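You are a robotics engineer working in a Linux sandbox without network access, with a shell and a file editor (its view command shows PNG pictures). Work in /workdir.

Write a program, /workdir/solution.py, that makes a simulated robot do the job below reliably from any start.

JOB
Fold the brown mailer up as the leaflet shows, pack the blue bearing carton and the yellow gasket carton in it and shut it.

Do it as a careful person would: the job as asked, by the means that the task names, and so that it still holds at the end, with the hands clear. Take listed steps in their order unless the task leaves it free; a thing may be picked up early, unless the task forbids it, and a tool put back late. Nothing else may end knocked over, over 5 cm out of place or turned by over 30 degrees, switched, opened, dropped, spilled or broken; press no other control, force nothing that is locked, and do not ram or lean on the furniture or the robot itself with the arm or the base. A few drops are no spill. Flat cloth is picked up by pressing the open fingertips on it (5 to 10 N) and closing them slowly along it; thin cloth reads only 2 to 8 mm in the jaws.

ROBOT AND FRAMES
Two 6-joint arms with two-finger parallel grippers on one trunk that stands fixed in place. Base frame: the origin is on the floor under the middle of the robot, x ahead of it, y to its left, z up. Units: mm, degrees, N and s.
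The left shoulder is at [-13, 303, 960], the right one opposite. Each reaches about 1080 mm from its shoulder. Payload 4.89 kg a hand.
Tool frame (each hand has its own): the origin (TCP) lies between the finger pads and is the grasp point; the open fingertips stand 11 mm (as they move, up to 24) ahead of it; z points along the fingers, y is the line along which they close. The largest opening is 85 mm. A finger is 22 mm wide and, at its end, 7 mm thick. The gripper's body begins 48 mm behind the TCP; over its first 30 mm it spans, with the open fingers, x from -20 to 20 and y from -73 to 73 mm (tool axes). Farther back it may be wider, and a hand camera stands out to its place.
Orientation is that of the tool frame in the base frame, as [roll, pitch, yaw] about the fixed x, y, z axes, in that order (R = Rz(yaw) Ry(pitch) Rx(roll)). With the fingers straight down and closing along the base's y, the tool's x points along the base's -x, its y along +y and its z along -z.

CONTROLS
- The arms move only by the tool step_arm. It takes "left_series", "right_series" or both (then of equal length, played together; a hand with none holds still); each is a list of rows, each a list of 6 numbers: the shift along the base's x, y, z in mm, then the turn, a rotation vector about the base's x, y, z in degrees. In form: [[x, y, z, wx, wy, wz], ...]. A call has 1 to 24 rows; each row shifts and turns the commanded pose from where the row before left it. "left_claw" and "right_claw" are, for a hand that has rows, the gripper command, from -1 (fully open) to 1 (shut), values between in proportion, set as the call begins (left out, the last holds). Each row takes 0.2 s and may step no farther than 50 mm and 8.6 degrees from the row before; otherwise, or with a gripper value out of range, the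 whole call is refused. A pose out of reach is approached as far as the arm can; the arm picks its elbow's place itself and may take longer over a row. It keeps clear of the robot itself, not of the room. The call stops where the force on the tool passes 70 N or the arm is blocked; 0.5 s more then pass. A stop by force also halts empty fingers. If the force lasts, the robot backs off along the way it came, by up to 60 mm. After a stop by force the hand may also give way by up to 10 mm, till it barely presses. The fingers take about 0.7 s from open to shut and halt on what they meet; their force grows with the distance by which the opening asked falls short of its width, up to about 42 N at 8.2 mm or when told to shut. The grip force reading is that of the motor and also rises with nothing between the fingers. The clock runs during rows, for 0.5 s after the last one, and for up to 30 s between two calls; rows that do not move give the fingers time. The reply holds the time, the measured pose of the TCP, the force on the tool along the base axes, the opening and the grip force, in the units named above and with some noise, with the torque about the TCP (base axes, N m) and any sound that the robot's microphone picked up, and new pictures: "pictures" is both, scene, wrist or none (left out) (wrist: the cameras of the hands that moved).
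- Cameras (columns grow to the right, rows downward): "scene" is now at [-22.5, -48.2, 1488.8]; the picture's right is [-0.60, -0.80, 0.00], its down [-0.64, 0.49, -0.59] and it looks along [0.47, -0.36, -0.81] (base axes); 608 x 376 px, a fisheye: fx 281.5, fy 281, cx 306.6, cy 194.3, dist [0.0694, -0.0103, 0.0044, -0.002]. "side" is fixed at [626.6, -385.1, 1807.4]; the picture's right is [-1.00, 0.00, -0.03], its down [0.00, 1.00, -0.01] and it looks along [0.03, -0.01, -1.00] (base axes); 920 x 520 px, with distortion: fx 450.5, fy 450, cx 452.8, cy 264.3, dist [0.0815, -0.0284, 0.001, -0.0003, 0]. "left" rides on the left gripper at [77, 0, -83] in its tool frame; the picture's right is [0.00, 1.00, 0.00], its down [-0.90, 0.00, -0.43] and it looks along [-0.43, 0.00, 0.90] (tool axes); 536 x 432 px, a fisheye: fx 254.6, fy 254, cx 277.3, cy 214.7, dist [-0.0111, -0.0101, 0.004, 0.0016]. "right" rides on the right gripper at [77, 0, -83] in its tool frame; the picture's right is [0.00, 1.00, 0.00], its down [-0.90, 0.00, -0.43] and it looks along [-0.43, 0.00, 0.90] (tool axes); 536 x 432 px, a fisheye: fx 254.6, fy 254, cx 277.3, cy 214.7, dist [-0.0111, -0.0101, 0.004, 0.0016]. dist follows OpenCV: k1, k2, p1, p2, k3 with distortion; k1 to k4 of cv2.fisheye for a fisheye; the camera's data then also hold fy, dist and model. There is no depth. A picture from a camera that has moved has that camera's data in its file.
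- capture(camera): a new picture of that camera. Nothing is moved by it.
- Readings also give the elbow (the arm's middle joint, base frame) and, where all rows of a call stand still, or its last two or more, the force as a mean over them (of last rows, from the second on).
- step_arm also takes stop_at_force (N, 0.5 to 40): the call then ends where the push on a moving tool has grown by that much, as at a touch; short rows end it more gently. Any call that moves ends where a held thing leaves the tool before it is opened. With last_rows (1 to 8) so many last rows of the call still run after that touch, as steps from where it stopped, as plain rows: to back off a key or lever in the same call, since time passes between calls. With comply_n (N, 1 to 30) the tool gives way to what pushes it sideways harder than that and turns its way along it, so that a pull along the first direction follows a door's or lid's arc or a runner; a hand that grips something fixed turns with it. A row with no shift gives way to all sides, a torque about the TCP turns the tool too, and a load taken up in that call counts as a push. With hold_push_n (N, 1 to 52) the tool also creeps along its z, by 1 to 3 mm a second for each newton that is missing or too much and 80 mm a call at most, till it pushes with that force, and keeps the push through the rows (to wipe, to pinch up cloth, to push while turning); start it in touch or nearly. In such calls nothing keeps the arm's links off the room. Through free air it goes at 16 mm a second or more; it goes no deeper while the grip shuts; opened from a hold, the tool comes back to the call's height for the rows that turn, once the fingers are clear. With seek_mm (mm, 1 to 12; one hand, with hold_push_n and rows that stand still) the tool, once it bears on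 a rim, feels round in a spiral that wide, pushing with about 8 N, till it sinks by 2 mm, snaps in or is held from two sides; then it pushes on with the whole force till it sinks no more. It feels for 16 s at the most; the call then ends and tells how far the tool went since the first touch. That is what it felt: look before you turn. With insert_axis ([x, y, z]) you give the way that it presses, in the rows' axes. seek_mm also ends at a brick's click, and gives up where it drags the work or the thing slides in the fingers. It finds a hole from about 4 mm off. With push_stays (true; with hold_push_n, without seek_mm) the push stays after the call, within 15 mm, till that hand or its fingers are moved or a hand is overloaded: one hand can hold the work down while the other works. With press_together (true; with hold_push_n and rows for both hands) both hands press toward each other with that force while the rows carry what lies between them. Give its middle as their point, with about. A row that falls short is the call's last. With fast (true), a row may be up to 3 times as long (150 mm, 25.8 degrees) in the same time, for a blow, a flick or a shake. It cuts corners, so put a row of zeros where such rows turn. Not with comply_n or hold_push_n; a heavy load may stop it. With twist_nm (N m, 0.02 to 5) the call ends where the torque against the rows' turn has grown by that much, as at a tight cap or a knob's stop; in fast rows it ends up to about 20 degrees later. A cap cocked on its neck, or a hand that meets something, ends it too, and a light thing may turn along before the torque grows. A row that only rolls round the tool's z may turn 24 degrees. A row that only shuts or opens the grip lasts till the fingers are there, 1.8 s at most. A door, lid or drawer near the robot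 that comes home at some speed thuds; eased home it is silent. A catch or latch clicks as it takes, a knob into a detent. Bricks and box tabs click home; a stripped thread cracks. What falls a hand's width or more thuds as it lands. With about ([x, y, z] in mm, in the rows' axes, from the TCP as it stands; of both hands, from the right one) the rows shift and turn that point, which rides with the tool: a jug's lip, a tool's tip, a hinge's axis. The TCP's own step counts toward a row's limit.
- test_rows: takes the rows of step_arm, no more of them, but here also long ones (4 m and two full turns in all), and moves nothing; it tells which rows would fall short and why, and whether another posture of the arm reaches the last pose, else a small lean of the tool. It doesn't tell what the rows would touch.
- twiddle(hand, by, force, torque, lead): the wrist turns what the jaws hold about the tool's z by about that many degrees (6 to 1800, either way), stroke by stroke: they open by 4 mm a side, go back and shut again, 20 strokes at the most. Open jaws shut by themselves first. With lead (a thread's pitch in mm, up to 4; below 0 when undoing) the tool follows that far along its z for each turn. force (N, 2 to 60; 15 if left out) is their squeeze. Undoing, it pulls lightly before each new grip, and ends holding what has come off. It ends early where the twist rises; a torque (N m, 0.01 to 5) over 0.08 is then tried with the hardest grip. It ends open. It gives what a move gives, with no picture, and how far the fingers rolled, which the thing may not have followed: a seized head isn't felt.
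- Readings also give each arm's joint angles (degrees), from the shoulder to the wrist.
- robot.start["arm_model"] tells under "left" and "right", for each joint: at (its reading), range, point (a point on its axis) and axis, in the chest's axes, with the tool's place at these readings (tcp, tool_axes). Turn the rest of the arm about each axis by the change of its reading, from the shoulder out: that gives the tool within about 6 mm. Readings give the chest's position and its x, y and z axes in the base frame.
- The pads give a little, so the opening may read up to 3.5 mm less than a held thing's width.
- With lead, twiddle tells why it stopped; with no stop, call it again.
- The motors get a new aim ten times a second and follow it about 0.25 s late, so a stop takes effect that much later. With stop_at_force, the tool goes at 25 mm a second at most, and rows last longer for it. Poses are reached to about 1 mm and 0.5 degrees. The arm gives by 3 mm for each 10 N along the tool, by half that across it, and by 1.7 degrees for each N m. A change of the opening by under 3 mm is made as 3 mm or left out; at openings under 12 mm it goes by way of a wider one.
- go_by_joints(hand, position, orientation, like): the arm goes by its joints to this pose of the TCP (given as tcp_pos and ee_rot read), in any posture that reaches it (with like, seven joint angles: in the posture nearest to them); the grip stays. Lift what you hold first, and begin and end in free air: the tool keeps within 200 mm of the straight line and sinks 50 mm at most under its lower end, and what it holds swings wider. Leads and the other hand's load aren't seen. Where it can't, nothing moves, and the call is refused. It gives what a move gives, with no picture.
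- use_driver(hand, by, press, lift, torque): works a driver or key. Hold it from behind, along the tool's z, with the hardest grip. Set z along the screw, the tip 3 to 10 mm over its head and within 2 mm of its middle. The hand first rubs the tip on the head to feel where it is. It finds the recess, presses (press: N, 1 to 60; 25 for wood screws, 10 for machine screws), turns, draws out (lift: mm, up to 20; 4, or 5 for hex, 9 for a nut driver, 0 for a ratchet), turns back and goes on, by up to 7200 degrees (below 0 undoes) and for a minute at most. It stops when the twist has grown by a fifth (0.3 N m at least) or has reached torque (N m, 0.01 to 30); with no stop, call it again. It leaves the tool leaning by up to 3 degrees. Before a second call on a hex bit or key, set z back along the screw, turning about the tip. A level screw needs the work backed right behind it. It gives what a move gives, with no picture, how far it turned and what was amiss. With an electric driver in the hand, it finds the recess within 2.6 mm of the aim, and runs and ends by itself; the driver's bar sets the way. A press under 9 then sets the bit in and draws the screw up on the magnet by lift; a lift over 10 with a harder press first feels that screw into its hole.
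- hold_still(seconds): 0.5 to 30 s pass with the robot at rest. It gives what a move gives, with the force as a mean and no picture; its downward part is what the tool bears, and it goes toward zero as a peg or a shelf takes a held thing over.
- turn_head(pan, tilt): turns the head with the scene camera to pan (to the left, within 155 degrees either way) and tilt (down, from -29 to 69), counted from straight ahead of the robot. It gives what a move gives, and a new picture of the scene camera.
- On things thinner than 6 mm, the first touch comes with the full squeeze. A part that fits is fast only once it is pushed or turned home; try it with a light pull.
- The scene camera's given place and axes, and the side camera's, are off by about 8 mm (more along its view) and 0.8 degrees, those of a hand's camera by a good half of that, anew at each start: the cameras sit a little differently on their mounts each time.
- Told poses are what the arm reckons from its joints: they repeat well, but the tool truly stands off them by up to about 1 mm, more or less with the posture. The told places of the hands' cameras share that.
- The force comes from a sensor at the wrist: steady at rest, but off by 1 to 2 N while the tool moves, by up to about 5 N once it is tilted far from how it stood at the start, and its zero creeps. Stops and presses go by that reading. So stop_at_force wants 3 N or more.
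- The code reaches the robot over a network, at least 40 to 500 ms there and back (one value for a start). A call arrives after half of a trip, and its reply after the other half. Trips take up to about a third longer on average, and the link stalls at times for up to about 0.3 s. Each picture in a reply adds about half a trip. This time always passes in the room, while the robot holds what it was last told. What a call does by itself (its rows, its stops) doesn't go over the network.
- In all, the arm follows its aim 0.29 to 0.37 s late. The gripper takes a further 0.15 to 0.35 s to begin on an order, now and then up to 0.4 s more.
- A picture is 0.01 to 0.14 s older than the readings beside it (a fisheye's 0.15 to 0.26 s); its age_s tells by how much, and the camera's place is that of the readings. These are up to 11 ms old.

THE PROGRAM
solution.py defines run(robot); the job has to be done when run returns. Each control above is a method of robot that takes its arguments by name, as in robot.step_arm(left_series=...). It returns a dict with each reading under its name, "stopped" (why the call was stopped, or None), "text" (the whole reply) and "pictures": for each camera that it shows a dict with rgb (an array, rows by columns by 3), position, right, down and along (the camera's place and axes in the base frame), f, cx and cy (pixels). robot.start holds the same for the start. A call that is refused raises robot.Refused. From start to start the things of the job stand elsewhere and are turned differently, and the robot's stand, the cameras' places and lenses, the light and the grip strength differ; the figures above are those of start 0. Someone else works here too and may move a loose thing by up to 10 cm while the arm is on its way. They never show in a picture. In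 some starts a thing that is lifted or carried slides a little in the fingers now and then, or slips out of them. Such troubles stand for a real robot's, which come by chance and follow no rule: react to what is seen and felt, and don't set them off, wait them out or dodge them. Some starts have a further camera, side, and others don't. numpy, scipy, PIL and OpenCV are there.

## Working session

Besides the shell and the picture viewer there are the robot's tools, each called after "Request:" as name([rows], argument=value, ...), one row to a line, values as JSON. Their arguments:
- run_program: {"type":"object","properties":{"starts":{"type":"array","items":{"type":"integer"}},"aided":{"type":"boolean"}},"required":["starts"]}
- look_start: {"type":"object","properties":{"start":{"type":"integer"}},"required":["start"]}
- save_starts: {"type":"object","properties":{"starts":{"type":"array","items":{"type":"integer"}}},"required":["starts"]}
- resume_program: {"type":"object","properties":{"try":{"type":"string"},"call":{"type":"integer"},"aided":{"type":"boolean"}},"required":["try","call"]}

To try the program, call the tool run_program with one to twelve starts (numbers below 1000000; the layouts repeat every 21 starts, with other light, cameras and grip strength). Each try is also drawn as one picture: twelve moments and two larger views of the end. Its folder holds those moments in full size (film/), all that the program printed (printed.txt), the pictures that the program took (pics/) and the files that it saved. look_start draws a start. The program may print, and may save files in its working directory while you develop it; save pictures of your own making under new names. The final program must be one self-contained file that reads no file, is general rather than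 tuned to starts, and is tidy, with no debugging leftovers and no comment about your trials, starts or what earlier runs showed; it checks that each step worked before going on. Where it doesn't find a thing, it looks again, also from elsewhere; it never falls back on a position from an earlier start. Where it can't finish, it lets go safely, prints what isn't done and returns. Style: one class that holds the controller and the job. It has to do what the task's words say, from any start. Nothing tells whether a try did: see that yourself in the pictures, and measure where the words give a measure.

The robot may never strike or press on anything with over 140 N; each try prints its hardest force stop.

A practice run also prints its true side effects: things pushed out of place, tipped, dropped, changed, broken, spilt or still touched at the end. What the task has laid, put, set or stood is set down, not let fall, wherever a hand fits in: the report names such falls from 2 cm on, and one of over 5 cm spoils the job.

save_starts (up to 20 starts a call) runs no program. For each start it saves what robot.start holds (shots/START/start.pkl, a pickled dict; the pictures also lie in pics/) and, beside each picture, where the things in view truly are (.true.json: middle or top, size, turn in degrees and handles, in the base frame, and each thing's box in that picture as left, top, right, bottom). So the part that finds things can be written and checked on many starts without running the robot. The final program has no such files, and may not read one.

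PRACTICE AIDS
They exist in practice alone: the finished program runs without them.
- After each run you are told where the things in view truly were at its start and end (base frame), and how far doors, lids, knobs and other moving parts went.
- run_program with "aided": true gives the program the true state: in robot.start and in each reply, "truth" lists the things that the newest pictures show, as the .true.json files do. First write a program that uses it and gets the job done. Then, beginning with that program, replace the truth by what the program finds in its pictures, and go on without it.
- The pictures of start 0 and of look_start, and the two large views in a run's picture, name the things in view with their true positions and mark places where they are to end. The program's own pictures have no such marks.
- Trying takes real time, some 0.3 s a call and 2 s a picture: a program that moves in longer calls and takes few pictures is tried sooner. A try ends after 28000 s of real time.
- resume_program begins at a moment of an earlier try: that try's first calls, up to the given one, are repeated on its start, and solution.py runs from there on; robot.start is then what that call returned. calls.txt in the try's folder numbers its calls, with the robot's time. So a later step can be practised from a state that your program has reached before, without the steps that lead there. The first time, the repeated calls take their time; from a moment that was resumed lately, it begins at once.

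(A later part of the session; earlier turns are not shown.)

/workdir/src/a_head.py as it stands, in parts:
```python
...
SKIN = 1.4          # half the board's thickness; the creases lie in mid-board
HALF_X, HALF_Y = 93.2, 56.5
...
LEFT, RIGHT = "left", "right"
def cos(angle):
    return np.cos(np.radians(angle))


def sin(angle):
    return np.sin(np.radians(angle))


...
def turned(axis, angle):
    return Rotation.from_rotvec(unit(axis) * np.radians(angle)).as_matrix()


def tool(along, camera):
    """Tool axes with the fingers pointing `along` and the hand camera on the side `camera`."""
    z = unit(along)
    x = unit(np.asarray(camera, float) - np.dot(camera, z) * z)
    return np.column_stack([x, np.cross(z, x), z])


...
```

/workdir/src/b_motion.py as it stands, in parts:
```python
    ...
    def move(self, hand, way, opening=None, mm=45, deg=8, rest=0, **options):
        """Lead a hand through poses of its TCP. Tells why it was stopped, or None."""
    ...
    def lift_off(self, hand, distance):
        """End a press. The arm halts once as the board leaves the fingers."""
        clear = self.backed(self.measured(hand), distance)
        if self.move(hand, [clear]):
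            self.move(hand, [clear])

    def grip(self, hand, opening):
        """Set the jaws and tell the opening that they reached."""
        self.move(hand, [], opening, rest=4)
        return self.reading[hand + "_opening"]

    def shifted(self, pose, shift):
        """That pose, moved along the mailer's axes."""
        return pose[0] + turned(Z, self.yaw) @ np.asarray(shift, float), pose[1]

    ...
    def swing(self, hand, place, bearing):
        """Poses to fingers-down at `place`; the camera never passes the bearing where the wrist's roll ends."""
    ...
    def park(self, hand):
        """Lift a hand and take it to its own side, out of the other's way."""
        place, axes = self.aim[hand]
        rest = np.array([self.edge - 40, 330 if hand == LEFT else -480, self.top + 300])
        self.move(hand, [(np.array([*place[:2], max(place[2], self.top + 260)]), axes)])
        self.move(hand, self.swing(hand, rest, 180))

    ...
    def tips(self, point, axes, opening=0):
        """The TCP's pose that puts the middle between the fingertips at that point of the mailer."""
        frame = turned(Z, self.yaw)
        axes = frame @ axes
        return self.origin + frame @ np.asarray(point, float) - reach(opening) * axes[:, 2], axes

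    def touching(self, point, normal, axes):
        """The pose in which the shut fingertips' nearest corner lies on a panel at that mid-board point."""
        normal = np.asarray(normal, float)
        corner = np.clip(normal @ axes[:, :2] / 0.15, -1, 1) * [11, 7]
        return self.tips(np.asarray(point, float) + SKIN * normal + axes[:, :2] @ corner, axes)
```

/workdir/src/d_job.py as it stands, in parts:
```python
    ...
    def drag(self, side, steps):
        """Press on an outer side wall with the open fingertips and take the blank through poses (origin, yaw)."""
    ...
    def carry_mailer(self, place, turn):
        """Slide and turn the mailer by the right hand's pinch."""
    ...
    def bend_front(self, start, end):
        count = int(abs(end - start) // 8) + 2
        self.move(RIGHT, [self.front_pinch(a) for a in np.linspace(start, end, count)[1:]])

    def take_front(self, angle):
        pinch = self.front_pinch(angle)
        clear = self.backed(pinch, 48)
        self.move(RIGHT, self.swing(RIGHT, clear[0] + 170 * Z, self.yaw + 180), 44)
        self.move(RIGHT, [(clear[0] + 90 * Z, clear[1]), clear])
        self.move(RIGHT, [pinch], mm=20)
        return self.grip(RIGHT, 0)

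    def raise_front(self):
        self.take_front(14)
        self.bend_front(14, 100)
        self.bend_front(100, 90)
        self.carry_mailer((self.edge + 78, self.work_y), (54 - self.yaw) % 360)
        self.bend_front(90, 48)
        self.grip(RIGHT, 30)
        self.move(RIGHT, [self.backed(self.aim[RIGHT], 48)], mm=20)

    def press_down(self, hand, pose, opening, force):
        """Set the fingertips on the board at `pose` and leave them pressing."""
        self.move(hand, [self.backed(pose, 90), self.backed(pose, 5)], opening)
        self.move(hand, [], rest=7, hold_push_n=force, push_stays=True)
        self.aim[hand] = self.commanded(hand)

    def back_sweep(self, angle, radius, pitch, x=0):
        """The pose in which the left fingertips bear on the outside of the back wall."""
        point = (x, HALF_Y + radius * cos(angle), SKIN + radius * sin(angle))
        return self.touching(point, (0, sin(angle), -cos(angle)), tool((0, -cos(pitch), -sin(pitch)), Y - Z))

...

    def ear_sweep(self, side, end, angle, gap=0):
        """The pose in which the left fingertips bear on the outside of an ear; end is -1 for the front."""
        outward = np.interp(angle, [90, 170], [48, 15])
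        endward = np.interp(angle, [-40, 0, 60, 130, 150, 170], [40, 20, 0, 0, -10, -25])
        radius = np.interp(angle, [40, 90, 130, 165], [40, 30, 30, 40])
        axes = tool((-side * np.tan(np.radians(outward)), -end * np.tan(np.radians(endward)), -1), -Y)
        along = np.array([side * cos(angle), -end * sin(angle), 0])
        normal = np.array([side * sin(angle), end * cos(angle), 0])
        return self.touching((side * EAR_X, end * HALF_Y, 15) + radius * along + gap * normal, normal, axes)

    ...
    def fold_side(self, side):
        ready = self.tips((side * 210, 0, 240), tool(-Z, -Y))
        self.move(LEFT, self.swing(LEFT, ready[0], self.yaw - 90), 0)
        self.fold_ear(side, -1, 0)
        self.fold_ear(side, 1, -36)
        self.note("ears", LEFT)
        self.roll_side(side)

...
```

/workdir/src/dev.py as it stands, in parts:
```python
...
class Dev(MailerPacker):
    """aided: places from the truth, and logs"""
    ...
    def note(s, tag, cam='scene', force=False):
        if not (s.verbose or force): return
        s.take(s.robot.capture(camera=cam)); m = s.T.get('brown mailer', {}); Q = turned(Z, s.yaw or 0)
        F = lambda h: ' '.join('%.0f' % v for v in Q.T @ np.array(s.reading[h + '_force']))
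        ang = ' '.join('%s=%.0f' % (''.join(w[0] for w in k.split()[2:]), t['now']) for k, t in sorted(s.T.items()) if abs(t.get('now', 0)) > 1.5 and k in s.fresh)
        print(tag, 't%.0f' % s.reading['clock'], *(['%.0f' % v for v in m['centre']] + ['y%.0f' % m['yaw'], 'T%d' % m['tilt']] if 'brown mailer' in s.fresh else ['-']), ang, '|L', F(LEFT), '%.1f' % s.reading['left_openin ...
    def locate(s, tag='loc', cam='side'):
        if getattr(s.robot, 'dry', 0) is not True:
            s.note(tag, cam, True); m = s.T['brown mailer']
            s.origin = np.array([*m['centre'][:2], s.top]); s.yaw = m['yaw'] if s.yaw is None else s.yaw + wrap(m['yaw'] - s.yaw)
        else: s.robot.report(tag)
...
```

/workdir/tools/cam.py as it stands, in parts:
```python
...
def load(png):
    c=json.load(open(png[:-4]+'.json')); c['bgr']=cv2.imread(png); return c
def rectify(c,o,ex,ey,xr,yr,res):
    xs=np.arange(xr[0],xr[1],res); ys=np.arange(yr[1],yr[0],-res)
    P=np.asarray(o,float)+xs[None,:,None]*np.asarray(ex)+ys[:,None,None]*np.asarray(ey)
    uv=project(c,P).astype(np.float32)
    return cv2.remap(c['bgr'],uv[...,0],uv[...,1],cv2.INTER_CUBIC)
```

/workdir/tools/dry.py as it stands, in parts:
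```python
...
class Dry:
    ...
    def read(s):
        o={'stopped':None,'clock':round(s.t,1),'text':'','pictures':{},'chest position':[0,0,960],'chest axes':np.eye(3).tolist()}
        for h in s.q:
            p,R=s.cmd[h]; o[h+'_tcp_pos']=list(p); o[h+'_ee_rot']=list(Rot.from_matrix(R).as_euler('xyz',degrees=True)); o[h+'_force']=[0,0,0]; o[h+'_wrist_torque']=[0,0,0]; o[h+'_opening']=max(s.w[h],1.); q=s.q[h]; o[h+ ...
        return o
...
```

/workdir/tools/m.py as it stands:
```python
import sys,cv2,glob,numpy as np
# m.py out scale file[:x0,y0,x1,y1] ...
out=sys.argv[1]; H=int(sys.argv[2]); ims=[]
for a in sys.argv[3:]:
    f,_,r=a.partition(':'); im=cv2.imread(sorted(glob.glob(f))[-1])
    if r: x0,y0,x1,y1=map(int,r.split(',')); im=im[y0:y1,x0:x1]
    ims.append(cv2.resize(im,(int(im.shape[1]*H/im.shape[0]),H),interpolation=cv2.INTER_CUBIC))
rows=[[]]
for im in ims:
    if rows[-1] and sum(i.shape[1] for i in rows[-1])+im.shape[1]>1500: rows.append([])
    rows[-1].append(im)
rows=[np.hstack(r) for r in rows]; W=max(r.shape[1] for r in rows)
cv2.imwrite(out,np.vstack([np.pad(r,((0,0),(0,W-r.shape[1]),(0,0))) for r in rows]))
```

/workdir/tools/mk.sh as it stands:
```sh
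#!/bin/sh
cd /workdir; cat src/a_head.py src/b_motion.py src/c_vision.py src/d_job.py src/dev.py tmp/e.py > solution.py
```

```bash
cd /workdir
cat tools/dry.py tools/kin.py tools/cam.py
```

```text
"""dry run of solution.py on kinematics only: python3 tools/dry.py edge"""
import sys; sys.path.insert(0,'/workdir/tools'); sys.path.insert(0,'/workdir')
from chk import *
import pickle,os
class Dry:
    dry=True
    def __init__(s,edge):
        s.edge=edge; s.q={}; s.cmd={}; s.w={'left':85,'right':85}; s.t=0
        for h,y in(('left',330),('right',-480)):
            s.cmd[h]=(np.array([edge-40,y,1040.]),frame((0,0,-1),x=(-1,0,0))); s.q[h]=A[h].ik(*s.cmd[h],A[h].at,200)[0]
        s.reset(); s.start=s.read(); s.start['arm_model']=pickle.load(open('/workdir/shots/0/start.pkl','rb'))['arm_model']
    def reset(s): s.m={}; s.bad={}
    def read(s):
        o={'stopped':None,'clock':round(s.t,1),'text':'','pictures':{},'chest position':[0,0,960],'chest axes':np.eye(3).tolist()}
        for h in s.q:
            p,R=s.cmd[h]; o[h+'_tcp_pos']=list(p); o[h+'_ee_rot']=list(Rot.from_matrix(R).as_euler('xyz',degrees=True)); o[h+'_force']=[0,0,0]; o[h+'_wrist_torque']=[0,0,0]; o[h+'_opening']=max(s.w[h],1.); q=s.q[h]; o[h+'_joint angles']=[q[0],q[1],0,*q[2:]]
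        return o
    def step_arm(s,**k):
        for h in s.q:
            if h+'_claw' in k: s.w[h]=42.5*(1-k[h+'_claw'])
            for r in k.get(h+'_series',[]):
                assert np.linalg.norm(r[:3])<=50 and np.linalg.norm(r[3:])<=8.6
                p,R=s.cmd[h]; s.cmd[h]=(p+r[:3],Rot.from_rotvec(r[3:],degrees=True).as_matrix()@R); s.t+=.2
                q,e=A[h].ik(*s.cmd[h],s.q[h]); jump=np.abs(q-s.q[h]).max(); s.q[h]=q; L=links(h,q); M=links(*[(g,s.q[g]) for g in s.q if g!=h][0])
                clr=(np.hypot(np.maximum(s.edge-L[:,0],0),np.maximum(L[:,2]-740,0))-L[:,3]).min()
                gap=(np.linalg.norm(L[:,None,:3]-M[None,:,:3],axis=2)-L[:,None,3]-M[None,:,3]).min()
                P=A[h].fk(q)[2]; near=(np.hypot(np.maximum(L[:60,0]-160,0),np.maximum(L[:60,2]-835,0))-L[:60,3]).min()
                v=np.r_[-e,-jump,clr,gap,near,min(q[4]%180,180-q[4]%180),np.minimum(q-A[h].rng[:,0],A[h].rng[:,1]-q)]
                s.m[h]=np.minimum(s.m.get(h,v),v)
                if os.environ.get('V') and (gap<25 or near<12 or v[6:].min()<6 or clr<15):
                    D=np.linalg.norm(L[:,None,:3]-M[None,:,:3],axis=2)-L[:,None,3]-M[None,:,3]; i,j=np.unravel_index(D.argmin(),D.shape)
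                    f=sys._getframe(); nm=[]
                    while f: nm.append('%s:%d'%(f.f_code.co_name,f.f_lineno)); f=f.f_back
                    nm=[n for n in nm if not n.startswith(('move','step_arm'))][0]
                    s.bad.setdefault((nm,h),[]).append((gap,near,v[6:].min(),clr,i//10,j//10))
        s.t+=.7
        return s.read()
    def capture(s,camera): return {'pictures':{}}
    def report(s,tag):
        for h,v in s.m.items(): print('%-14s t%4.0f %s err %4.1f jump %3.0f table %4.0f gap %4.0f body %4.0f sing %3.0f margins'%(tag,s.t,h[0],-v[0],-v[1],*v[2:6]),np.round(v[6:]).astype(int))
        for k,b in s.bad.items(): print('      ',k,np.round(np.min(b,0)[:4]),min(b)[4:])
        s.reset()
if __name__=='__main__':
    import solution
    for e in sys.argv[1:]:
        print('== edge',e); solution.run(Dry(int(e)))
import numpy as np, pickle
from scipy.spatial.transform import Rotation as Rot
class Arm:
    def __init__(s,m,chest=(0,0,960)):
        k=[0,1,3,4,5,6]
        s.at=np.array(m['at'])[k]; s.rng=np.array(m['range'])[k]; s.pt=np.array(m['point'])[k]+chest
        s.ax=np.array(m['axis'])[k]; s.ax/=np.linalg.norm(s.ax,axis=1)[:,None]
        s.tcp=np.array(m['tcp'])+chest; s.R=np.array(m['tool_axes']).T
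    def fk(s,q):
        R=np.eye(3); t=np.zeros(3); P=[];A=[]
        for i in range(6):
            p=R@s.pt[i]+t; a=R@s.ax[i]; P.append(p); A.append(a)
            th=np.radians(q[i]-s.at[i]); K=np.array([[0,-a[2],a[1]],[a[2],0,-a[0]],[-a[1],a[0],0]])
            W=np.eye(3)+np.sin(th)*K+(1-np.cos(th))*K@K
            R=W@R; t=W@(t-p)+p
        return R@s.tcp+t,R@s.R,np.array(P),np.array(A)
    def ik(s,p,R,q,n=40):
        q=np.array(q,float)
        for _ in range(n):
            t,Q,P,A=s.fk(q)
            e=np.r_[p-t,300*Rot.from_matrix(R@Q.T).as_rotvec()]
            if np.linalg.norm(e)<.05: break
            J=np.vstack([np.cross(A,t-P).T,300*A.T])
            d=np.degrees(np.linalg.solve(J.T@J+25*np.eye(6),J.T@e)); q+=d*min(1,15/np.abs(d).max())
        return q,np.linalg.norm(e)
def arms(start=0):
    d=pickle.load(open(f'/workdir/shots/{start}/start.pkl','rb'))
    return {h:Arm(d['arm_model'][h]) for h in('left','right')}
import numpy as np, cv2, json, pickle, glob
def project(c,P):
    P=np.asarray(P,float); d=P-np.asarray(c['position'])
    x,y,z=d@np.asarray(c['right']),d@np.asarray(c['down']),d@np.asarray(c['along'])
    k=c.get('dist',[0]*5)
    if c.get('model')=='fisheye':
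        r=np.hypot(x,y)+1e-9; t=np.arctan2(r,z); t2=t*t
        s=t*(1+t2*(k[0]+t2*(k[1]+t2*(k[2]+t2*k[3]))))/r; u,v=x*s,y*s
    else:
        a,b=x/z,y/z; r2=a*a+b*b; g=1+r2*(k[0]+r2*(k[1]+r2*k[4]))
        u=a*g+2*k[2]*a*b+k[3]*(r2+2*a*a); v=b*g+k[2]*(r2+2*b*b)+2*k[3]*a*b
    return np.stack([c['cx']+c['f']*u,c['cy']+c.get('fy',c['f'])*v],-1)
def load(png):
    c=json.load(open(png[:-4]+'.json')); c['bgr']=cv2.imread(png); return c
def rectify(c,o,ex,ey,xr,yr,res):
    xs=np.arange(xr[0],xr[1],res); ys=np.arange(yr[1],yr[0],-res)
    P=np.asarray(o,float)+xs[None,:,None]*np.asarray(ex)+ys[:,None,None]*np.asarray(ey)
    uv=project(c,P).astype(np.float32)
    return cv2.remap(c['bgr'],uv[...,0],uv[...,1],cv2.INTER_CUBIC)
```

```bash
cd /workdir; cat > tmp/avg.py <<'E'
import sys; sys.path.insert(0,'tools')
from cam import *
acc=None;n=0
def truth(png):
    d=json.load(open(png[:-4]+'.true.json')); t=d if isinstance(d,list) else d.get('things'); return {k['name']:k for k in t}
ims=[]
for f in sorted(glob.glob('shots/*/pics/*side.png')+glob.glob('shots/*/pics/*left.png')+glob.glob('shots/*/pics/*right.png')):
    T=truth(f)
    if 'brown mailer' not in T: continue
    m=T['brown mailer']; c=load(f); a=np.radians(m['yaw'])
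    im=rectify(c,(*m['centre'][:2],742.8),(np.cos(a),np.sin(a),0),(-np.sin(a),np.cos(a),0),(-260,260),(-150,320),.5)
    cv2.imwrite('tmp/r_%s_%s'%(f.split('/')[1],f.split('_')[-1]),im); ims.append(f)
print(len(ims))
E
python3 tmp/avg.py; python3 tools/m.py tmp/m.png 330 $(ls tmp/r_*side.png | head -12)
```

```text
120
```

View /workdir/tmp/m.png

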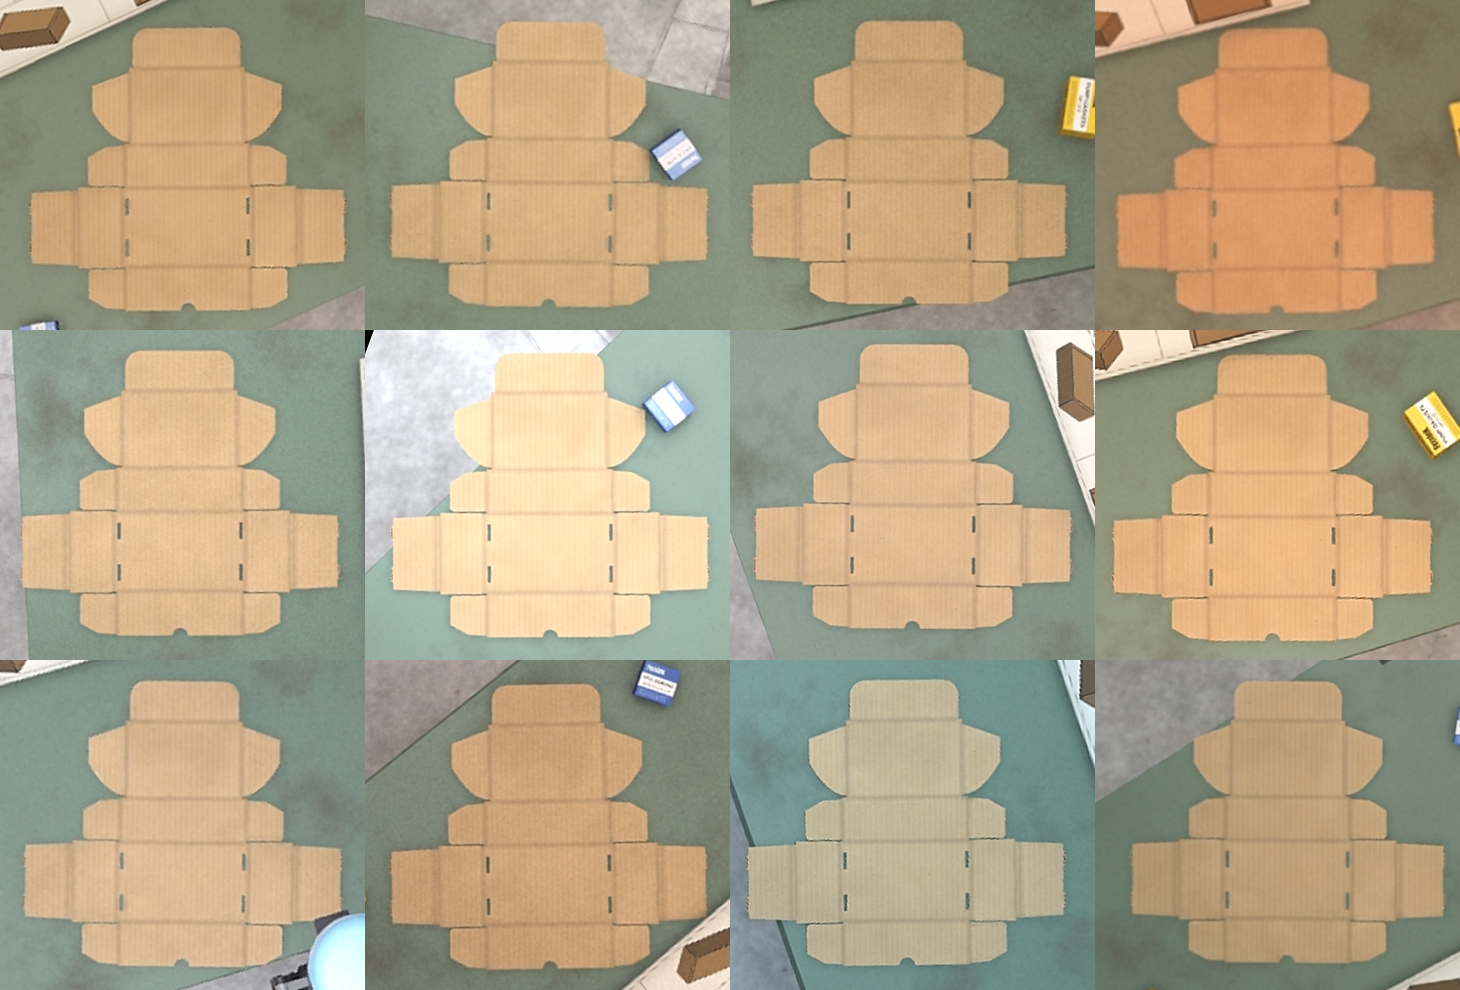

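```bash
cd /workdir; cat > tmp/avg2.py <<'E'
import cv2,glob,numpy as np
fs=sorted(glob.glob('tmp/r_*side.png'))
def feat(f):
    im=cv2.imread(f).astype(np.float32); g=(im[...,2]-im[...,1])/(im[...,2]+im[...,1]+10)
    return im,g
ref=feat(fs[2])[1]; acc=[];Ws=[]
mask=cv2.dilate((ref>0.02).astype(np.uint8),np.ones((25,25))); n,l=cv2.connectedComponents(mask); mask=(l==l[600,520]).astype(np.uint8)
for f in fs:
    im,g=feat(f); W=np.eye(2,3,dtype=np.float32)
    try:
        for s in (15,5,1):
            cc,W=cv2.findTransformECC(cv2.GaussianBlur(ref,(0,0),s),cv2.GaussianBlur(g,(0,0),s),W,cv2.MOTION_AFFINE,(3,50,1e-5),mask,1)
    except cv2.error: continue
    if cc>.96: acc.append(im); Ws.append(np.vstack([W,[0,0,1]]))
M=np.mean(Ws,0); print(len(acc),M)
out=np.mean([cv2.warpAffine(im,(W@np.linalg.inv(M))[:2],im.shape[1::-1],flags=cv2.WARP_INVERSE_MAP|cv2.INTER_CUBIC) for im,W in zip(acc,Ws)],0)
cv2.imwrite('tmp/avg.png',out)
g=(out[...,2]-out[...,1]); lo,hi=np.median(g[900:,:200]),np.median(g[600:680,480:560]); m=(g>(lo+hi)/2).astype(np.uint8)
c=max(cv2.findContours(m,cv2.RETR_EXTERNAL,cv2.CHAIN_APPROX_NONE)[0],key=len); p=cv2.approxPolyDP(c,1.5,True)[:,0]
P=np.c_[p[:,0]*.5-260,320-p[:,1]*.5]; print(P.tolist())
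E
python3 tmp/avg2.py
```

```text
4 [[1.00695863e+00 7.77786120e-05 6.21862717e+00]
 [5.77629194e-04 1.00256346e+00 5.45390854e+00]
 [0.00000000e+00 0.00000000e+00 1.00000000e+00]]
[[-64.5, 285.5], [-70.0, 282.0], [-76.0, 274.0], [-78.0, 264.0], [-77.5, 235.0], [-82.5, 229.0], [-83.5, 225.5], [-85.5, 223.5], [-133.0, 206.5], [-136.0, 202.0], [-136.0, 172.0], [-134.0, 166.5], [-117.5, 143.5], [-103.0, 131.0], [-90.5, 125.0], [-89.5, 122.0], [-91.5, 120.0], [-95.0, 119.0], [-119.0, 116.5], [-141.5, 103.5], [-142.5, 99.0], [-142.5, 68.0], [-140.5, 62.0], [-142.0, 60.5], [-153.5, 60.0], [-160.5, 55.5], [-221.0, 53.0], [-223.5, 51.0], [-224.0, 45.0], [-226.5, 37.0], [-226.5, 25.0], [-224.0, 18.5], [-223.5, -7.5], [-224.0, -14.5], [-226.0, -19.0], [-226.5, -35.0], [-224.0, -40.5], [-223.0, -47.0], [-218.5, -49.0], [-161.0, -51.5], [-155.0, -55.5], [-141.5, -56.5], [-140.5, -59.0], [-142.5, -64.0], [-142.0, -98.5], [-135.5, -103.5], [-116.5, -113.5], [-98.5, -114.5], [-88.0, -117.5], [-13.5, -117.0], [-6.5, -108.5], [0.0, -106.5], [5.5, -108.5], [9.0, -112.5], [10.0, -115.5], [15.0, -118.0], [39.5, -117.5], [51.5, -119.0], [88.5, -119.0], [95.0, -116.5], [117.0, -115.0], [138.5, -103.5], [143.5, -97.5], [142.0, -84.0], [142.0, -64.5], [140.0, -60.0], [140.0, -57.5], [142.0, -56.0], [153.5, -56.0], [158.5, -52.0], [180.5, -52.0], [221.5, -49.0], [223.5, -46.0], [226.0, -36.0], [226.0, -21.0], [223.0, -14.5], [222.5, -4.0], [223.0, 19.0], [225.5, 25.0], [225.5, 37.5], [222.5, 44.5], [222.0, 51.5], [216.0, 53.0], [183.5, 55.0], [160.0, 55.0], [153.5, 59.5], [140.5, 60.5], [139.5, 61.5], [141.5, 69.0], [141.5, 100.5], [140.5, 103.5], [117.0, 117.0], [94.5, 118.5], [91.0, 119.5], [88.5, 122.0], [89.5, 124.5], [106.0, 133.5], [115.5, 142.0], [134.0, 168.0], [135.0, 171.0], [135.5, 201.0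], [135.0, 204.0], [131.0, 207.0], [105.5, 216.5], [88.5, 221.5], [83.0, 225.0], [81.5, 229.0], [76.5, 235.5], [76.5, 266.5], [75.0, 273.0], [71.5, 279.0], [65.0, 284.5], [52.5, 287.5], [-53.5, 287.5]][ WARN:0@43.921] global loadsave.cpp:1063 imwrite_ Unsupported depth image for selected encoder is fallbacked to CV_8U.
```

View /workdir/tmp/avg.png

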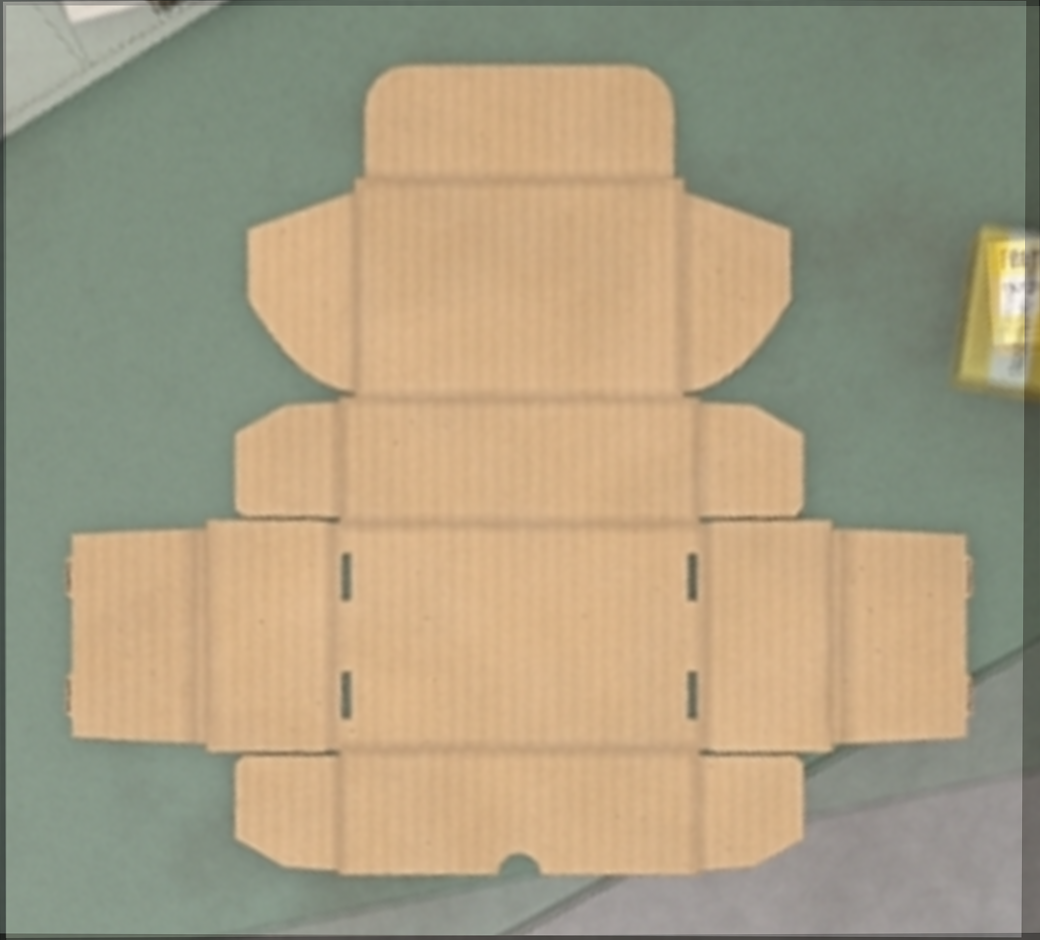

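```bash
cd /workdir
python3 - <<'E'
import re
s=open('src/d_job.py').read()
a=s.index('    def back_sweep'); b=s.index('    def ear_sweep')
s=s[:a]+'''    def back_sweep(self, angle, radius, pitch):
        """The pose in which the left fingertips bear on the outside of the back wall."""
        point = (0, HALF_Y + radius * cos(angle), SKIN + radius * sin(angle))
        axes = turned(Z, -self.SKEW) @ tool((0, -cos(pitch), -sin(pitch)), Y - Z)
        return self.touching(point, (0, sin(angle), -cos(angle)), axes)

    def raise_back(self):
        press = self.tips((0, -27, 2 * SKIN + 3), tool((0, sin(16), -cos(16)), -Y), 85)
        self.move(RIGHT, [self.shifted(self.aim[RIGHT], (0, 30, 45))])
        self.move(RIGHT, self.swing(RIGHT, press[0] + 120 * Z, self.yaw - 90), 85)
        self.press_down(RIGHT, press, 85, 25)
        under = self.shifted(self.back_sweep(0, 55, 22), (0, 0, -140))
        beside = self.shifted(under, (205, 25, 0))
        self.move(LEFT, self.swing(LEFT, self.shifted(under, (200, 20, 400))[0], self.yaw + 90), 0)
        self.move(LEFT, [(beside[0] + 230 * Z, beside[1]), beside, under])
        rising = [(0, 55, 22), (15, 55, 22), (30, 55, 24), (45, 55, 28), (60, 55, 35), (75, 55, 42), (90, 55, 48), (102, 55, 50)]
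        self.move(LEFT, [self.back_sweep(*step) for step in rising], mm=20)
        self.note("back 102")
        self.move(LEFT, [self.back_sweep(*step) for step in rising[:2:-1]], mm=20)
        self.lift_off(RIGHT, 130)
        press = self.tips((-188, 0, 2 * SKIN), tool(-Z, -Y) @ turned(Z, self.FLAP), 85)
        self.move(RIGHT, self.swing(RIGHT, press[0] + 140 * Z, self.yaw - 90 - self.FLAP))
        self.press_down(RIGHT, press, 85, 35)
        self.move(LEFT, [self.back_sweep(*step) for step in rising[4:] + [(116, 55, 56), (130, 55, 60), (145, 55, 64)]], mm=20, rest=1)
        self.note("back 145")
        for angle in (155, 162, 168, 174):
            self.move(LEFT, [self.back_sweep(angle, 55 - (angle - 155) * 0.3, 74)], mm=6, rest=1)
            self.note("back %d" % angle)
        self.move(LEFT, [self.back_sweep(a, 50, min(a / 2 - 5, 70)) for a in range(160, 69, -10)], mm=10)
        self.move(LEFT, [self.shifted(self.back_sweep(60, 50, 28), (40, 80, 40))])
        self.lift_off(RIGHT, 130)
        self.park(LEFT)

'''+s[b:]
s=s.replace('(54 - self.yaw) % 360','(88 - self.yaw) % 360')
open('src/d_job.py','w').write(s)
E
cat > tmp/e.py <<'E'
def run(robot):
    import os
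    dry=getattr(robot,'dry',0) is True; x=Dev(robot, robot.edge if dry else 635)
    x.SKEW=int(os.environ.get('SK',20)); x.FLAP=int(os.environ.get('FL',90)); x.work_y=int(os.environ.get('WY',-60))
    if dry: x.origin=np.array([x.edge+75,-120,740.]); x.yaw=-90; x.verbose=False
    x.locate('s'); x.park(LEFT); x.DRAG=20; x.DMM=12
    x.drag(-1,[(np.array([x.edge+68,-125,740.]),-90)]); x.locate('drag')
    x.raise_front(); x.locate('front')
    x.raise_back(); x.locate('back')
E
tools/mk.sh; for sk in 0 20 35; do echo SK $sk; SK=$sk V=1 python3 tools/dry.py 585 690 | grep -A8 -E "^back|^front" | grep -v "^drag\|^==\|^s "; done
```

```text
SK 0
front          t  37 r err  0.0 jump  14 table   48 gap  134 body   12 sing  23 margins [121  33   8  39  13  44]
       ('take_front:236', 'right') [144.  12.  19. 177.] (np.int64(3), np.int64(6))
back           t  83 r err  0.0 jump  12 table   60 gap  160 body  340 sing  65 margins [151  41  20 119  76  13]
back           t  83 l err  0.0 jump  19 table   72 gap   87 body    1 sing  48 margins [122  22  24   5  38 145]
       ('raise_back:269', 'left') [251.  29.   5. 113.] (np.int64(6), np.int64(2))
       ('raise_back:284', 'left') [176.   1.  41. 180.] (np.int64(3), np.int64(6))
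       ('park:166', 'left') [179.  10.  41. 207.] (np.int64(3), np.int64(6))
front          t  37 r err 97.2 jump  42 table   44 gap  196 body  118 sing  30 margins [129  21 -12  43  20  52]
       ('bend_front:230', 'right') [336. 286. -12.  44.] (np.int64(6), np.int64(6))
       ('grip:133', 'right') [336. 286. -12.  44.] (np.int64(6), np.int64(6))
       ('raise_front:247', 'right') [335. 288. -12.  53.] (np.int64(6), np.int64(6))
back           t  83 r err 85.6 jump  30 table   60 gap  119 body  186 sing  65 margins [153 -14 -85  99  75  11]
back           t  83 l err  0.0 jump  16 table   72 gap   87 body  103 sing  55 margins [130  25  37  16  45 150]
       ('raise_back:263', 'right') [335. 296. -12.  93.] (np.int64(6), np.int64(6))
       ('raise_back:264', 'right') [336. 297. -12. 119.] (np.int64(6), np.int64(6))
       ('lift_off:128', 'right') [119. 204. -84. 104.] (np.int64(6), np.int64(3))
       ('raise_back:276', 'right') [119. 237. -80. 167.] (np.int64(6), np.int64(3))
       ('press_down:251', 'right') [160. 186. -85.  60.] (np.int64(4), np.int64(4))
       ('press_down:252', 'right') [160. 186. -85.  60.] (np.int64(4), np.int64(4))
SK 20
front          t  37 r err  0.0 jump  14 table   48 gap  134 body   12 sing  23 margins [121  33   8  39  13  44]
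       ('take_front:236', 'right') [144.  12.  19. 177.] (np.int64(3), np.int64(6))
back           t  83 r err  0.0 jump  12 table   60 gap  181 body  340 sing  65 margins [151  41  20 119  76  13]
back           t  83 l err  0.0 jump  21 table   72 gap   93 body   21 sing  74 margins [131  19  19  -4  64 161]
       ('raise_back:269', 'left') [261.  45.  -4.  91.] (np.int64(6), np.int64(2))
front          t  37 r err 97.2 jump  42 table   44 gap  196 body  118 sing  30 margins [129  21 -12  43  20  52]
       ('bend_front:230', 'right') [336. 286. -12.  44.] (np.int64(6), np.int64(6))
       ('grip:133', 'right') [336. 286. -12.  44.] (np.int64(6), np.int64(6))
       ('raise_front:247', 'right') [335. 288. -12.  53.] (np.int64(6), np.int64(6))
back           t  83 r err 85.6 jump  30 table   60 gap  172 body  186 sing  65 margins [153 -14 -85  99  75  11]
back           t  83 l err  0.0 jump  17 table   72 gap   93 body  121 sing  76 margins [138  24  33  11  71 164]
       ('raise_back:263', 'right') [335. 296. -12.  93.] (np.int64(6), np.int64(6))
       ('raise_back:264', 'right') [336. 297. -12. 119.] (np.int64(6), np.int64(6))
       ('lift_off:128', 'right') [198. 204. -84. 104.] (np.int64(6), np.int64(3))
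       ('raise_back:276', 'right') [172. 237. -80. 167.] (np.int64(6), np.int64(4))
       ('press_down:251', 'right') [184. 186. -85.  60.] (np.int64(4), np.int64(4))
       ('press_down:252', 'right') [184. 186. -85.  60.] (np.int64(4), np.int64(4))
SK 35
front          t  37 r err  0.0 jump  14 table   48 gap  134 body   12 sing  23 margins [121  33   8  39  13  44]
       ('take_front:236', 'right') [144.  12.  19. 177.] (np.int64(3), np.int64(6))
back           t  84 r err  0.0 jump  12 table   60 gap  169 body  340 sing  65 margins [151  41  20 119  76  13]
back           t  84 l err  0.0 jump  18 table   62 gap   83 body   45 sing  53 margins [139  19  17  -1  80 158]
       ('raise_back:269', 'left') [290.  63.  -1.  73.] (np.int64(3), np.int64(4))
front          t  37 r err 97.2 jump  42 table   44 gap  196 body  118 sing  30 margins [129  21 -12  43  20  52]
       ('bend_front:230', 'right') [336. 286. -12.  44.] (np.int64(6), np.int64(6))
       ('grip:133', 'right') [336. 286. -12.  44.] (np.int64(6), np.int64(6))
       ('raise_front:247', 'right') [335. 288. -12.  53.] (np.int64(6), np.int64(6))
back           t  84 r err 85.6 jump  30 table   60 gap  169 body  186 sing  65 margins [153 -14 -85  99  75  11]
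back           t  84 l err  0.0 jump  15 table   62 gap   83 body  145 sing  54 margins [145  25  32  16  80 158]
       ('raise_back:263', 'right') [335. 296. -12.  93.] (np.int64(6), np.int64(6))
       ('raise_back:264', 'right') [336. 297. -12. 119.] (np.int64(6), np.int64(6))
       ('lift_off:128', 'right') [210. 204. -84. 104.] (np.int64(4), np.int64(4))
       ('raise_back:276', 'right') [197. 237. -80. 167.] (np.int64(6), np.int64(4))
       ('press_down:251', 'right') [202. 186. -85.  60.] (np.int64(4), np.int64(4))
       ('press_down:252', 'right') [202. 186. -85.  60.] (np.int64(4), np.int64(4))
```

```bash
cd /workdir; python3 - <<'E'
s=open('src/d_job.py').read()
a=s.index('    def back_sweep'); b=s.index('    def ear_sweep')
s=s[:a]+'''    def back_sweep(self, angle, radius, pitch):
        """The pose in which the left fingertips bear on the outside of the back wall."""
        point = (-35, HALF_Y + radius * cos(angle), SKIN + radius * sin(angle))
        return self.touching(point, (0, sin(angle), -cos(angle)), tool((0, -cos(pitch), -sin(pitch)), Y - Z))

    def raise_back(self):
        press = self.tips((0, -27, 2 * SKIN + 3), tool((0, sin(16), -cos(16)), -Y), 85)
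        self.move(RIGHT, [self.shifted(self.aim[RIGHT], (0, 30, 45))])
        self.move(RIGHT, self.swing(RIGHT, press[0] + 120 * Z, self.yaw - 90), 85)
        self.press_down(RIGHT, press, 85, 25)
        under = self.shifted(self.back_sweep(0, 55, 22), (0, 0, -140))
        beside = self.shifted(under, (-168, -12, 0))
        self.move(LEFT, self.swing(LEFT, self.shifted(under, (40, 70, 400))[0], self.yaw + 90), 0)
        self.move(LEFT, [self.shifted(under, (-30, 20, 270)), (beside[0] + 230 * Z, beside[1]), beside, under])
        rising = [(0, 55, 22), (15, 55, 22), (30, 55, 24), (45, 55, 28), (60, 55, 35), (75, 55, 42), (90, 55, 48), (105, 55, 52)]
        self.move(LEFT, [self.back_sweep(*step) for step in rising], mm=20)
        self.note("back 105")
        self.move(LEFT, [self.back_sweep(*step) for step in rising[:1:-1]], mm=20)
        self.lift_off(RIGHT, 110)
        self.note("back set")
        self.take_front(46, 90)
        self.bend_front(46, self.LOW)
        self.note("front low")
        self.move(LEFT, [self.back_sweep(*step) for step in rising[3:]], mm=20, rest=1)
        self.note("back 105")
        self.move(LEFT, [self.back_sweep(*step) for step in [(116, 55, 56), (130, 55, 60), (145, 55, 66)]], mm=20, rest=1)
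        self.note("back 145")
        for angle in (155, 162, 168, 174):
            self.move(LEFT, [self.back_sweep(angle, 55 - (angle - 155) * 0.3, 74)], mm=6, rest=1)
            self.note("back %d" % angle)
        self.move(LEFT, [self.back_sweep(a, 50, min(a / 2 - 5, 70)) for a in range(160, 69, -10)], mm=10)
        self.move(LEFT, [self.shifted(self.back_sweep(60, 50, 28), (20, 70, 20))])
        self.park(LEFT)
        self.bend_front(self.LOW, 91)

'''+s[b:]
s=s.replace('(88 - self.yaw) % 360','(54 - self.yaw) % 360')
s=s.replace('''def take_front(self, angle):''','''def take_front(self, angle, height=170):''').replace('clear[0] + 170 * Z','clear[0] + height * Z').replace('(clear[0] + 90 * Z, clear[1])','(clear[0] + height / 2 * Z, clear[1])')
open('src/d_job.py','w').write(s)
E
cat > tmp/e.py <<'E'
def run(robot):
    import os
    dry=getattr(robot,'dry',0) is True; x=Dev(robot, robot.edge if dry else 635)
    x.LOW=int(os.environ.get('LOW',34)); x.work_y=int(os.environ.get('WY',-120))
    if dry: x.origin=np.array([x.edge+75,-120,740.]); x.yaw=-90; x.verbose=False
    x.locate('s'); x.park(LEFT); x.DRAG=20; x.DMM=12
    x.drag(-1,[(np.array([x.edge+68,-125,740.]),-90)]); x.locate('drag')
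    x.raise_front(); x.locate('front')
    x.raise_back(); x.locate('back')
E
tools/mk.sh; for wy in -120 -170; do echo WY $wy; WY=$wy V=1 python3 tools/dry.py 585 690 | grep -A8 -E "^back|^front" | grep -v "^drag\|^==\|^s "; done
```

```text
WY -120
front          t  36 r err  0.0 jump  14 table   48 gap  135 body   11 sing  23 margins [121  43  42  39  13  44]
       ('take_front:236', 'right') [143.  11.  19. 175.] (np.int64(3), np.int64(6))
back           t  88 r err  0.0 jump  11 table   19 gap  202 body  312 sing  48 margins [157  56  54 116  80  37]
back           t  88 l err  0.0 jump  15 table   63 gap   96 body   23 sing  74 margins [116  25  34  22  64 168]
front          t  36 r err  0.0 jump  13 table   48 gap  196 body  118 sing  30 margins [129  41  47  43  20  52]
back           t  88 r err  0.0 jump  13 table   19 gap  202 body  336 sing  47 margins [159  39  33 126  80  36]
back           t  88 l err  0.0 jump  14 table   63 gap   96 body  126 sing  80 margins [125  24  47  33  71 165]
WY -170
front          t  36 r err  0.0 jump  14 table   48 gap  135 body   11 sing  23 margins [121  43  41  39  13  44]
       ('take_front:236', 'right') [143.  11.  19. 175.] (np.int64(3), np.int64(6))
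back           t  89 r err  0.0 jump  10 table   19 gap  202 body  313 sing  51 margins [156  56  52 117  80  33]
back           t  89 l err  0.0 jump  15 table   63 gap   96 body   23 sing  71 margins [113  24  39  28  61 167]
front          t  36 r err  0.0 jump  13 table   48 gap  196 body  118 sing  30 margins [129  41  46  43  20  52]
back           t  89 r err  0.0 jump  13 table   19 gap  202 body  331 sing  50 margins [158  39  31 125  80  33]
back           t  89 l err  0.0 jump  14 table   63 gap   96 body  128 sing  78 margins [121  22  45  38  68 169]
```

```bash
cd /workdir; cat > tmp/e.py <<'E'
def run(robot):
    x=Dev(robot,635); x.LOW=34; x.locate('s')
    x.raise_back(); x.locate('back')
    if x.angle('back wall',90)<75: return
    x.carry_mailer((x.edge+80,x.work_y),150-x.yaw); x.locate('turned')
    x.fold_side(1)
    x.grip(LEFT,13); x.note('13',LEFT); x.grip(LEFT,55); x.note('55',LEFT)
E
sed -i 's/self.fold_ear(side, 1, -36)/self.fold_ear(side, 1, -38)/' src/d_job.py; tools/mk.sh
```

```text
(no output)
```

Request:
resume_program(try="runs/025_start4", call=67, aided=true)

```text
start 4: the program ran to its end; ended at 270 s after 82 calls; force stops 0; side effects: spares box front is still touched; spares box right inner is still touched; picture: runs/032_start4/film.png
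truly, at the start (base frame, mm): brown mailer middle [789.0, -264.0, 741.0], turned -86.0 degrees; blue bearing carton middle [809.0, 65.0, 749.0], turned 123.0 degrees; brown mailer inside top [793.0, -263.0, 743.0], turned -86.0 degrees; yellow gasket carton middle [760.0, -614.0, 750.0], turned 70.0 degrees; brown mailer left inner wall middle [777.0, -70.0, 741.0], turned to 0.0 degrees (shut 90.0, open 0.0); brown mailer left front ear middle [695.0, -154.0, 741.0], turned to -0.0 degrees (shut 90.0, open 0.0); brown mailer left wall top middle [779.0, -104.0, 741.0], turned to 0.0 degrees (shut 90.0, open 0.0); brown mailer left outer wall middle [781.0, -139.0, 741.0], turned to -0.0 degrees (shut 90.0, open 0.0); brown mailer right front ear middle [710.0, -384.0, 741.0], turned to -0.0 degrees (shut 90.0, open 0.0); brown mailer front wall middle [701.0, -269.0, 741.0], turned to 0.0 degrees (shut 90.0, open 0.0); brown mailer left back ear middle [868.0, -143.0, 741.0], turned to 0.0 degrees (shut 90.0, open 0.0); brown mailer right inner wall middle [801.0, -457.0, 741.0], turned to 0.0 degrees (shut 90.0, open 0.0); brown mailer right wall top middle [799.0, -423.0, 741.0], turned to 0.0 degrees (shut 90.0, open 0.0); brown mailer right outer wall middle [797.0, -388.0, 741.0], turned to -0.0 degrees (shut 90.0, open 0.0)
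truly, at the end (base frame, mm): brown mailer middle [716.0, -122.0, 742.0], turned 150.0 degrees; blue bearing carton middle [800.0, 235.0, 749.0], turned 90.0 degrees; brown mailer inside top [714.0, -125.0, 743.0], turned 150.0 degrees; yellow gasket carton middle [760.0, -614.0, 750.0], turned 70.0 degrees; brown mailer right outer wall middle [634.0, -74.0, 773.0], turned to 88.5 degrees (shut 90.0, open 0.0); brown mailer right inner wall middle [650.0, -84.0, 780.0], turned to 95.2 degrees (shut 90.0, open 0.0); brown mailer right wall top middle [636.0, -76.0, 806.0], turned to 61.3 degrees (shut 90.0, open 0.0); brown mailer right front ear middle [653.0, -49.0, 772.0], turned to 89.5 degrees (shut 90.0, open 0.0); brown mailer right back ear middle [620.0, -107.0, 775.0], turned to 89.2 degrees (shut 90.0, open 0.0); brown mailer front wall middle [744.0, -73.0, 773.0], turned to 90.3 degrees (shut 90.0, open 0.0); brown mailer left front ear middle [843.0, -131.0, 772.0], turned to 0.1 degrees (shut 90.0, open 0.0); brown mailer left outer wall middle [824.0, -185.0, 742.0], turned to 0.6 degrees (shut 90.0, open 0.0); brown mailer back wall middle [685.0, -174.0, 773.0], turned to 82.4 degrees (shut 90.0, open 0.0); brown mailer right lid wing middle [587.0, -135.0, 858.0], turned to 8.4 degrees (shut 90.0, open 0.0); brown mailer left wall top middle [854.0, -202.0, 742.0], turned to 0.2 degrees (shut 90.0, open 0.0); brown mailer left back ear middle [776.0, -241.0, 770.0], turned to -29.8 degrees (shut 90.0, open 0.0)
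truly, parts that move: brown mailer left inner wall turns from 90 (shut) to 0 (open) degrees: 0 at the start, 0 to 0 on the way, 0 at the end; brown mailer left front ear turns from 90 (shut) to 0 (open) degrees: -0 at the start, -0 to 0.1 on the way, 0.1 at the end; brown mailer left wall top turns from 90 (shut) to 0 (open) degrees: 0 at the start, 0 to 0.2 on the way, 0.2 at the end; brown mailer left outer wall turns from 90 (shut) to 0 (open) degrees: -0 at the start, -0 to 0.7 on the way, 0.6 at the end; brown mailer right front ear turns from 90 (shut) to 0 (open) degrees: -0 at the start, -0 to 169.3 on the way, 89.5 at the end; brown mailer front wall turns from 90 (shut) to 0 (open) degrees: 0 at the start, 0 to 90.5 on the way, 90.3 at the end; brown mailer left back ear turns from 90 (shut) to 0 (open) degrees: 0 at the start, -70.3 to 0.5 on the way, -29.8 at the end; brown mailer right inner wall turns from 90 (shut) to 0 (open) degrees: 0 at the start, 0 to 110.7 on the way, 95.2 at the end
 720 -129 741 y54 T0 bw=149 fw=38 lbe=-28 l=-6 rbe=-28 |L 2 25 14 0.0 |R 1 -18 2 3.6
  OFF l [-1.5  0.1  3.3] 0.7 173.1 [-21.1  15.8  17.8]
back 168 t173 721 -129 741 y53 T0 bw=153 fw=38 lbe=-43 l=-11 rbe=-43 tf=-2 |L 1 26 18 0.0 |R 1 -20 2 4.0
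  OFF l [-0.5 -0.5  3.6] 0.5 175.1 [-13.9  10.   14.2]
back 174 t175 721 -129 741 y53 T0 bw=161 fw=38 lbe=-70 l=-21 rbe=-70 tf=-4 |L 0 17 14 0.0 |R 1 -20 2 4.0
back t189 711 -123 741 y55 T0 bw=88 fw=90 lbe=-35 l=-6 |L 0 0 -1 0.0 |R -0 -1 1 3.3
turned t193 716 -122 742 y150 T0 bw=86 fw=90 lbe=-35 l=-6 |L 0 -0 -0 0.0 |R 0 -0 2 3.3
ear pressed t206 716 -122 742 y150 T0 bw=85 fw=90 lbe=-35 rbe=-35 rfe=169 |L 1 1 -2 0.0 |R -0 -2 4 3.3
ear pressed t220 716 -123 742 y151 T0 bw=79 fw=90 l=-8 rbe=172 rfe=92 rlw=8 |L 0 -2 -1 0.0 |R -1 0 3 2.6
ears t225 716 -122 742 y150 T0 bw=79 fw=90 lbe=-30 rbe=96 rfe=92 rlw=8 |L 1 1 -2 0.0 |R -1 -0 2 3.3
roll 45 t232 716 -122 742 y150 T1 bw=80 fw=90 lbe=-30 rbe=96 rfe=92 riw=8 rlw=8 row=38 rwt=8 |L 2 2 -3 54.8 |R -1 -0 3 3.3
roll 90 t235 716 -122 742 y150 T0 bw=80 fw=90 lbe=-30 rbe=96 rfe=92 riw=5 rlw=8 row=85 rwt=6 |L 2 2 -3 54.8 |R -1 -1 3 3.3
roll 120 t237 716 -122 742 y150 T0 bw=80 fw=90 l=-8 rbe=96 rfe=92 riw=12 rlw=8 row=90 rwt=15 |L 3 2 -2 54.8 |R -2 -2 2 3.3
roll 150 t239 716 -122 742 y150 T0 bw=80 fw=90 l=-8 rbe=96 rfe=92 riw=12 rlw=8 row=90 rwt=46 |L 3 1 -1 55.1 |R -2 -1 2 3.3
roll 180 t241 716 -122 741 y150 T0 bw=80 fw=90 l=-8 rbe=96 rfe=92 riw=18 rlw=8 row=90 rwt=72 |L 2 -0 2 55.1 |R -1 -1 2 2.6
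roll 212 t244 716 -122 741 y150 T0 bw=80 fw=90 l=-8 rbe=96 rfe=92 riw=50 rlw=8 row=90 rwt=72 |L 0 -0 2 54.8 |R -0 -2 2 2.6
squeeze 43 t248 716 -122 742 y150 T0 bw=81 fw=90 l=-8 rbe=89 rfe=92 riw=63 rlw=8 row=88 rwt=73 |L 0 -1 -0 43.6 |R -1 -1 2 3.3
squeeze 31 t252 716 -122 742 y150 T0 bw=81 fw=90 l=-7 rbe=89 rfe=92 riw=81 rlw=8 row=88 rwt=72 |L -1 -1 -0 32.0 |R 1 -1 2 3.3
squeeze 20 t256 715 -122 742 y150 T0 bw=81 fw=90 l=-7 rbe=89 rfe=90 riw=99 rlw=8 row=89 rwt=70 |L -1 -1 -1 20.1 |R 2 -2 2 3.3
squeeze 10 t260 715 -121 742 y150 T0 bw=82 fw=90 lbe=-30 rbe=90 rfe=90 riw=110 rlw=8 row=90 rwt=69 |L -2 -1 -1 10.6 |R 2 -1 3 3.3
squeezed t263 715 -122 742 y150 T0 bw=82 fw=90 lbe=-30 rbe=90 rfe=90 riw=111 rlw=8 row=90 rwt=69 |L -1 -0 -0 9.2 |R 1 -1 2 3.3
13 t266 716 -122 742 y150 T0 bw=82 fw=90 lbe=-30 rbe=90 rfe=90 riw=110 rlw=8 row=90 rwt=68 |L -1 -1 -1 12.9 |R 1 -1 2 3.3
55 t269 716 -122 742 y150 T0 bw=82 fw=90 lbe=-30 rbe=89 rfe=90 riw=95 rlw=8 row=88 rwt=61 |L -0 -1 -1 54.8 |R 1 -1 2 3.3
```

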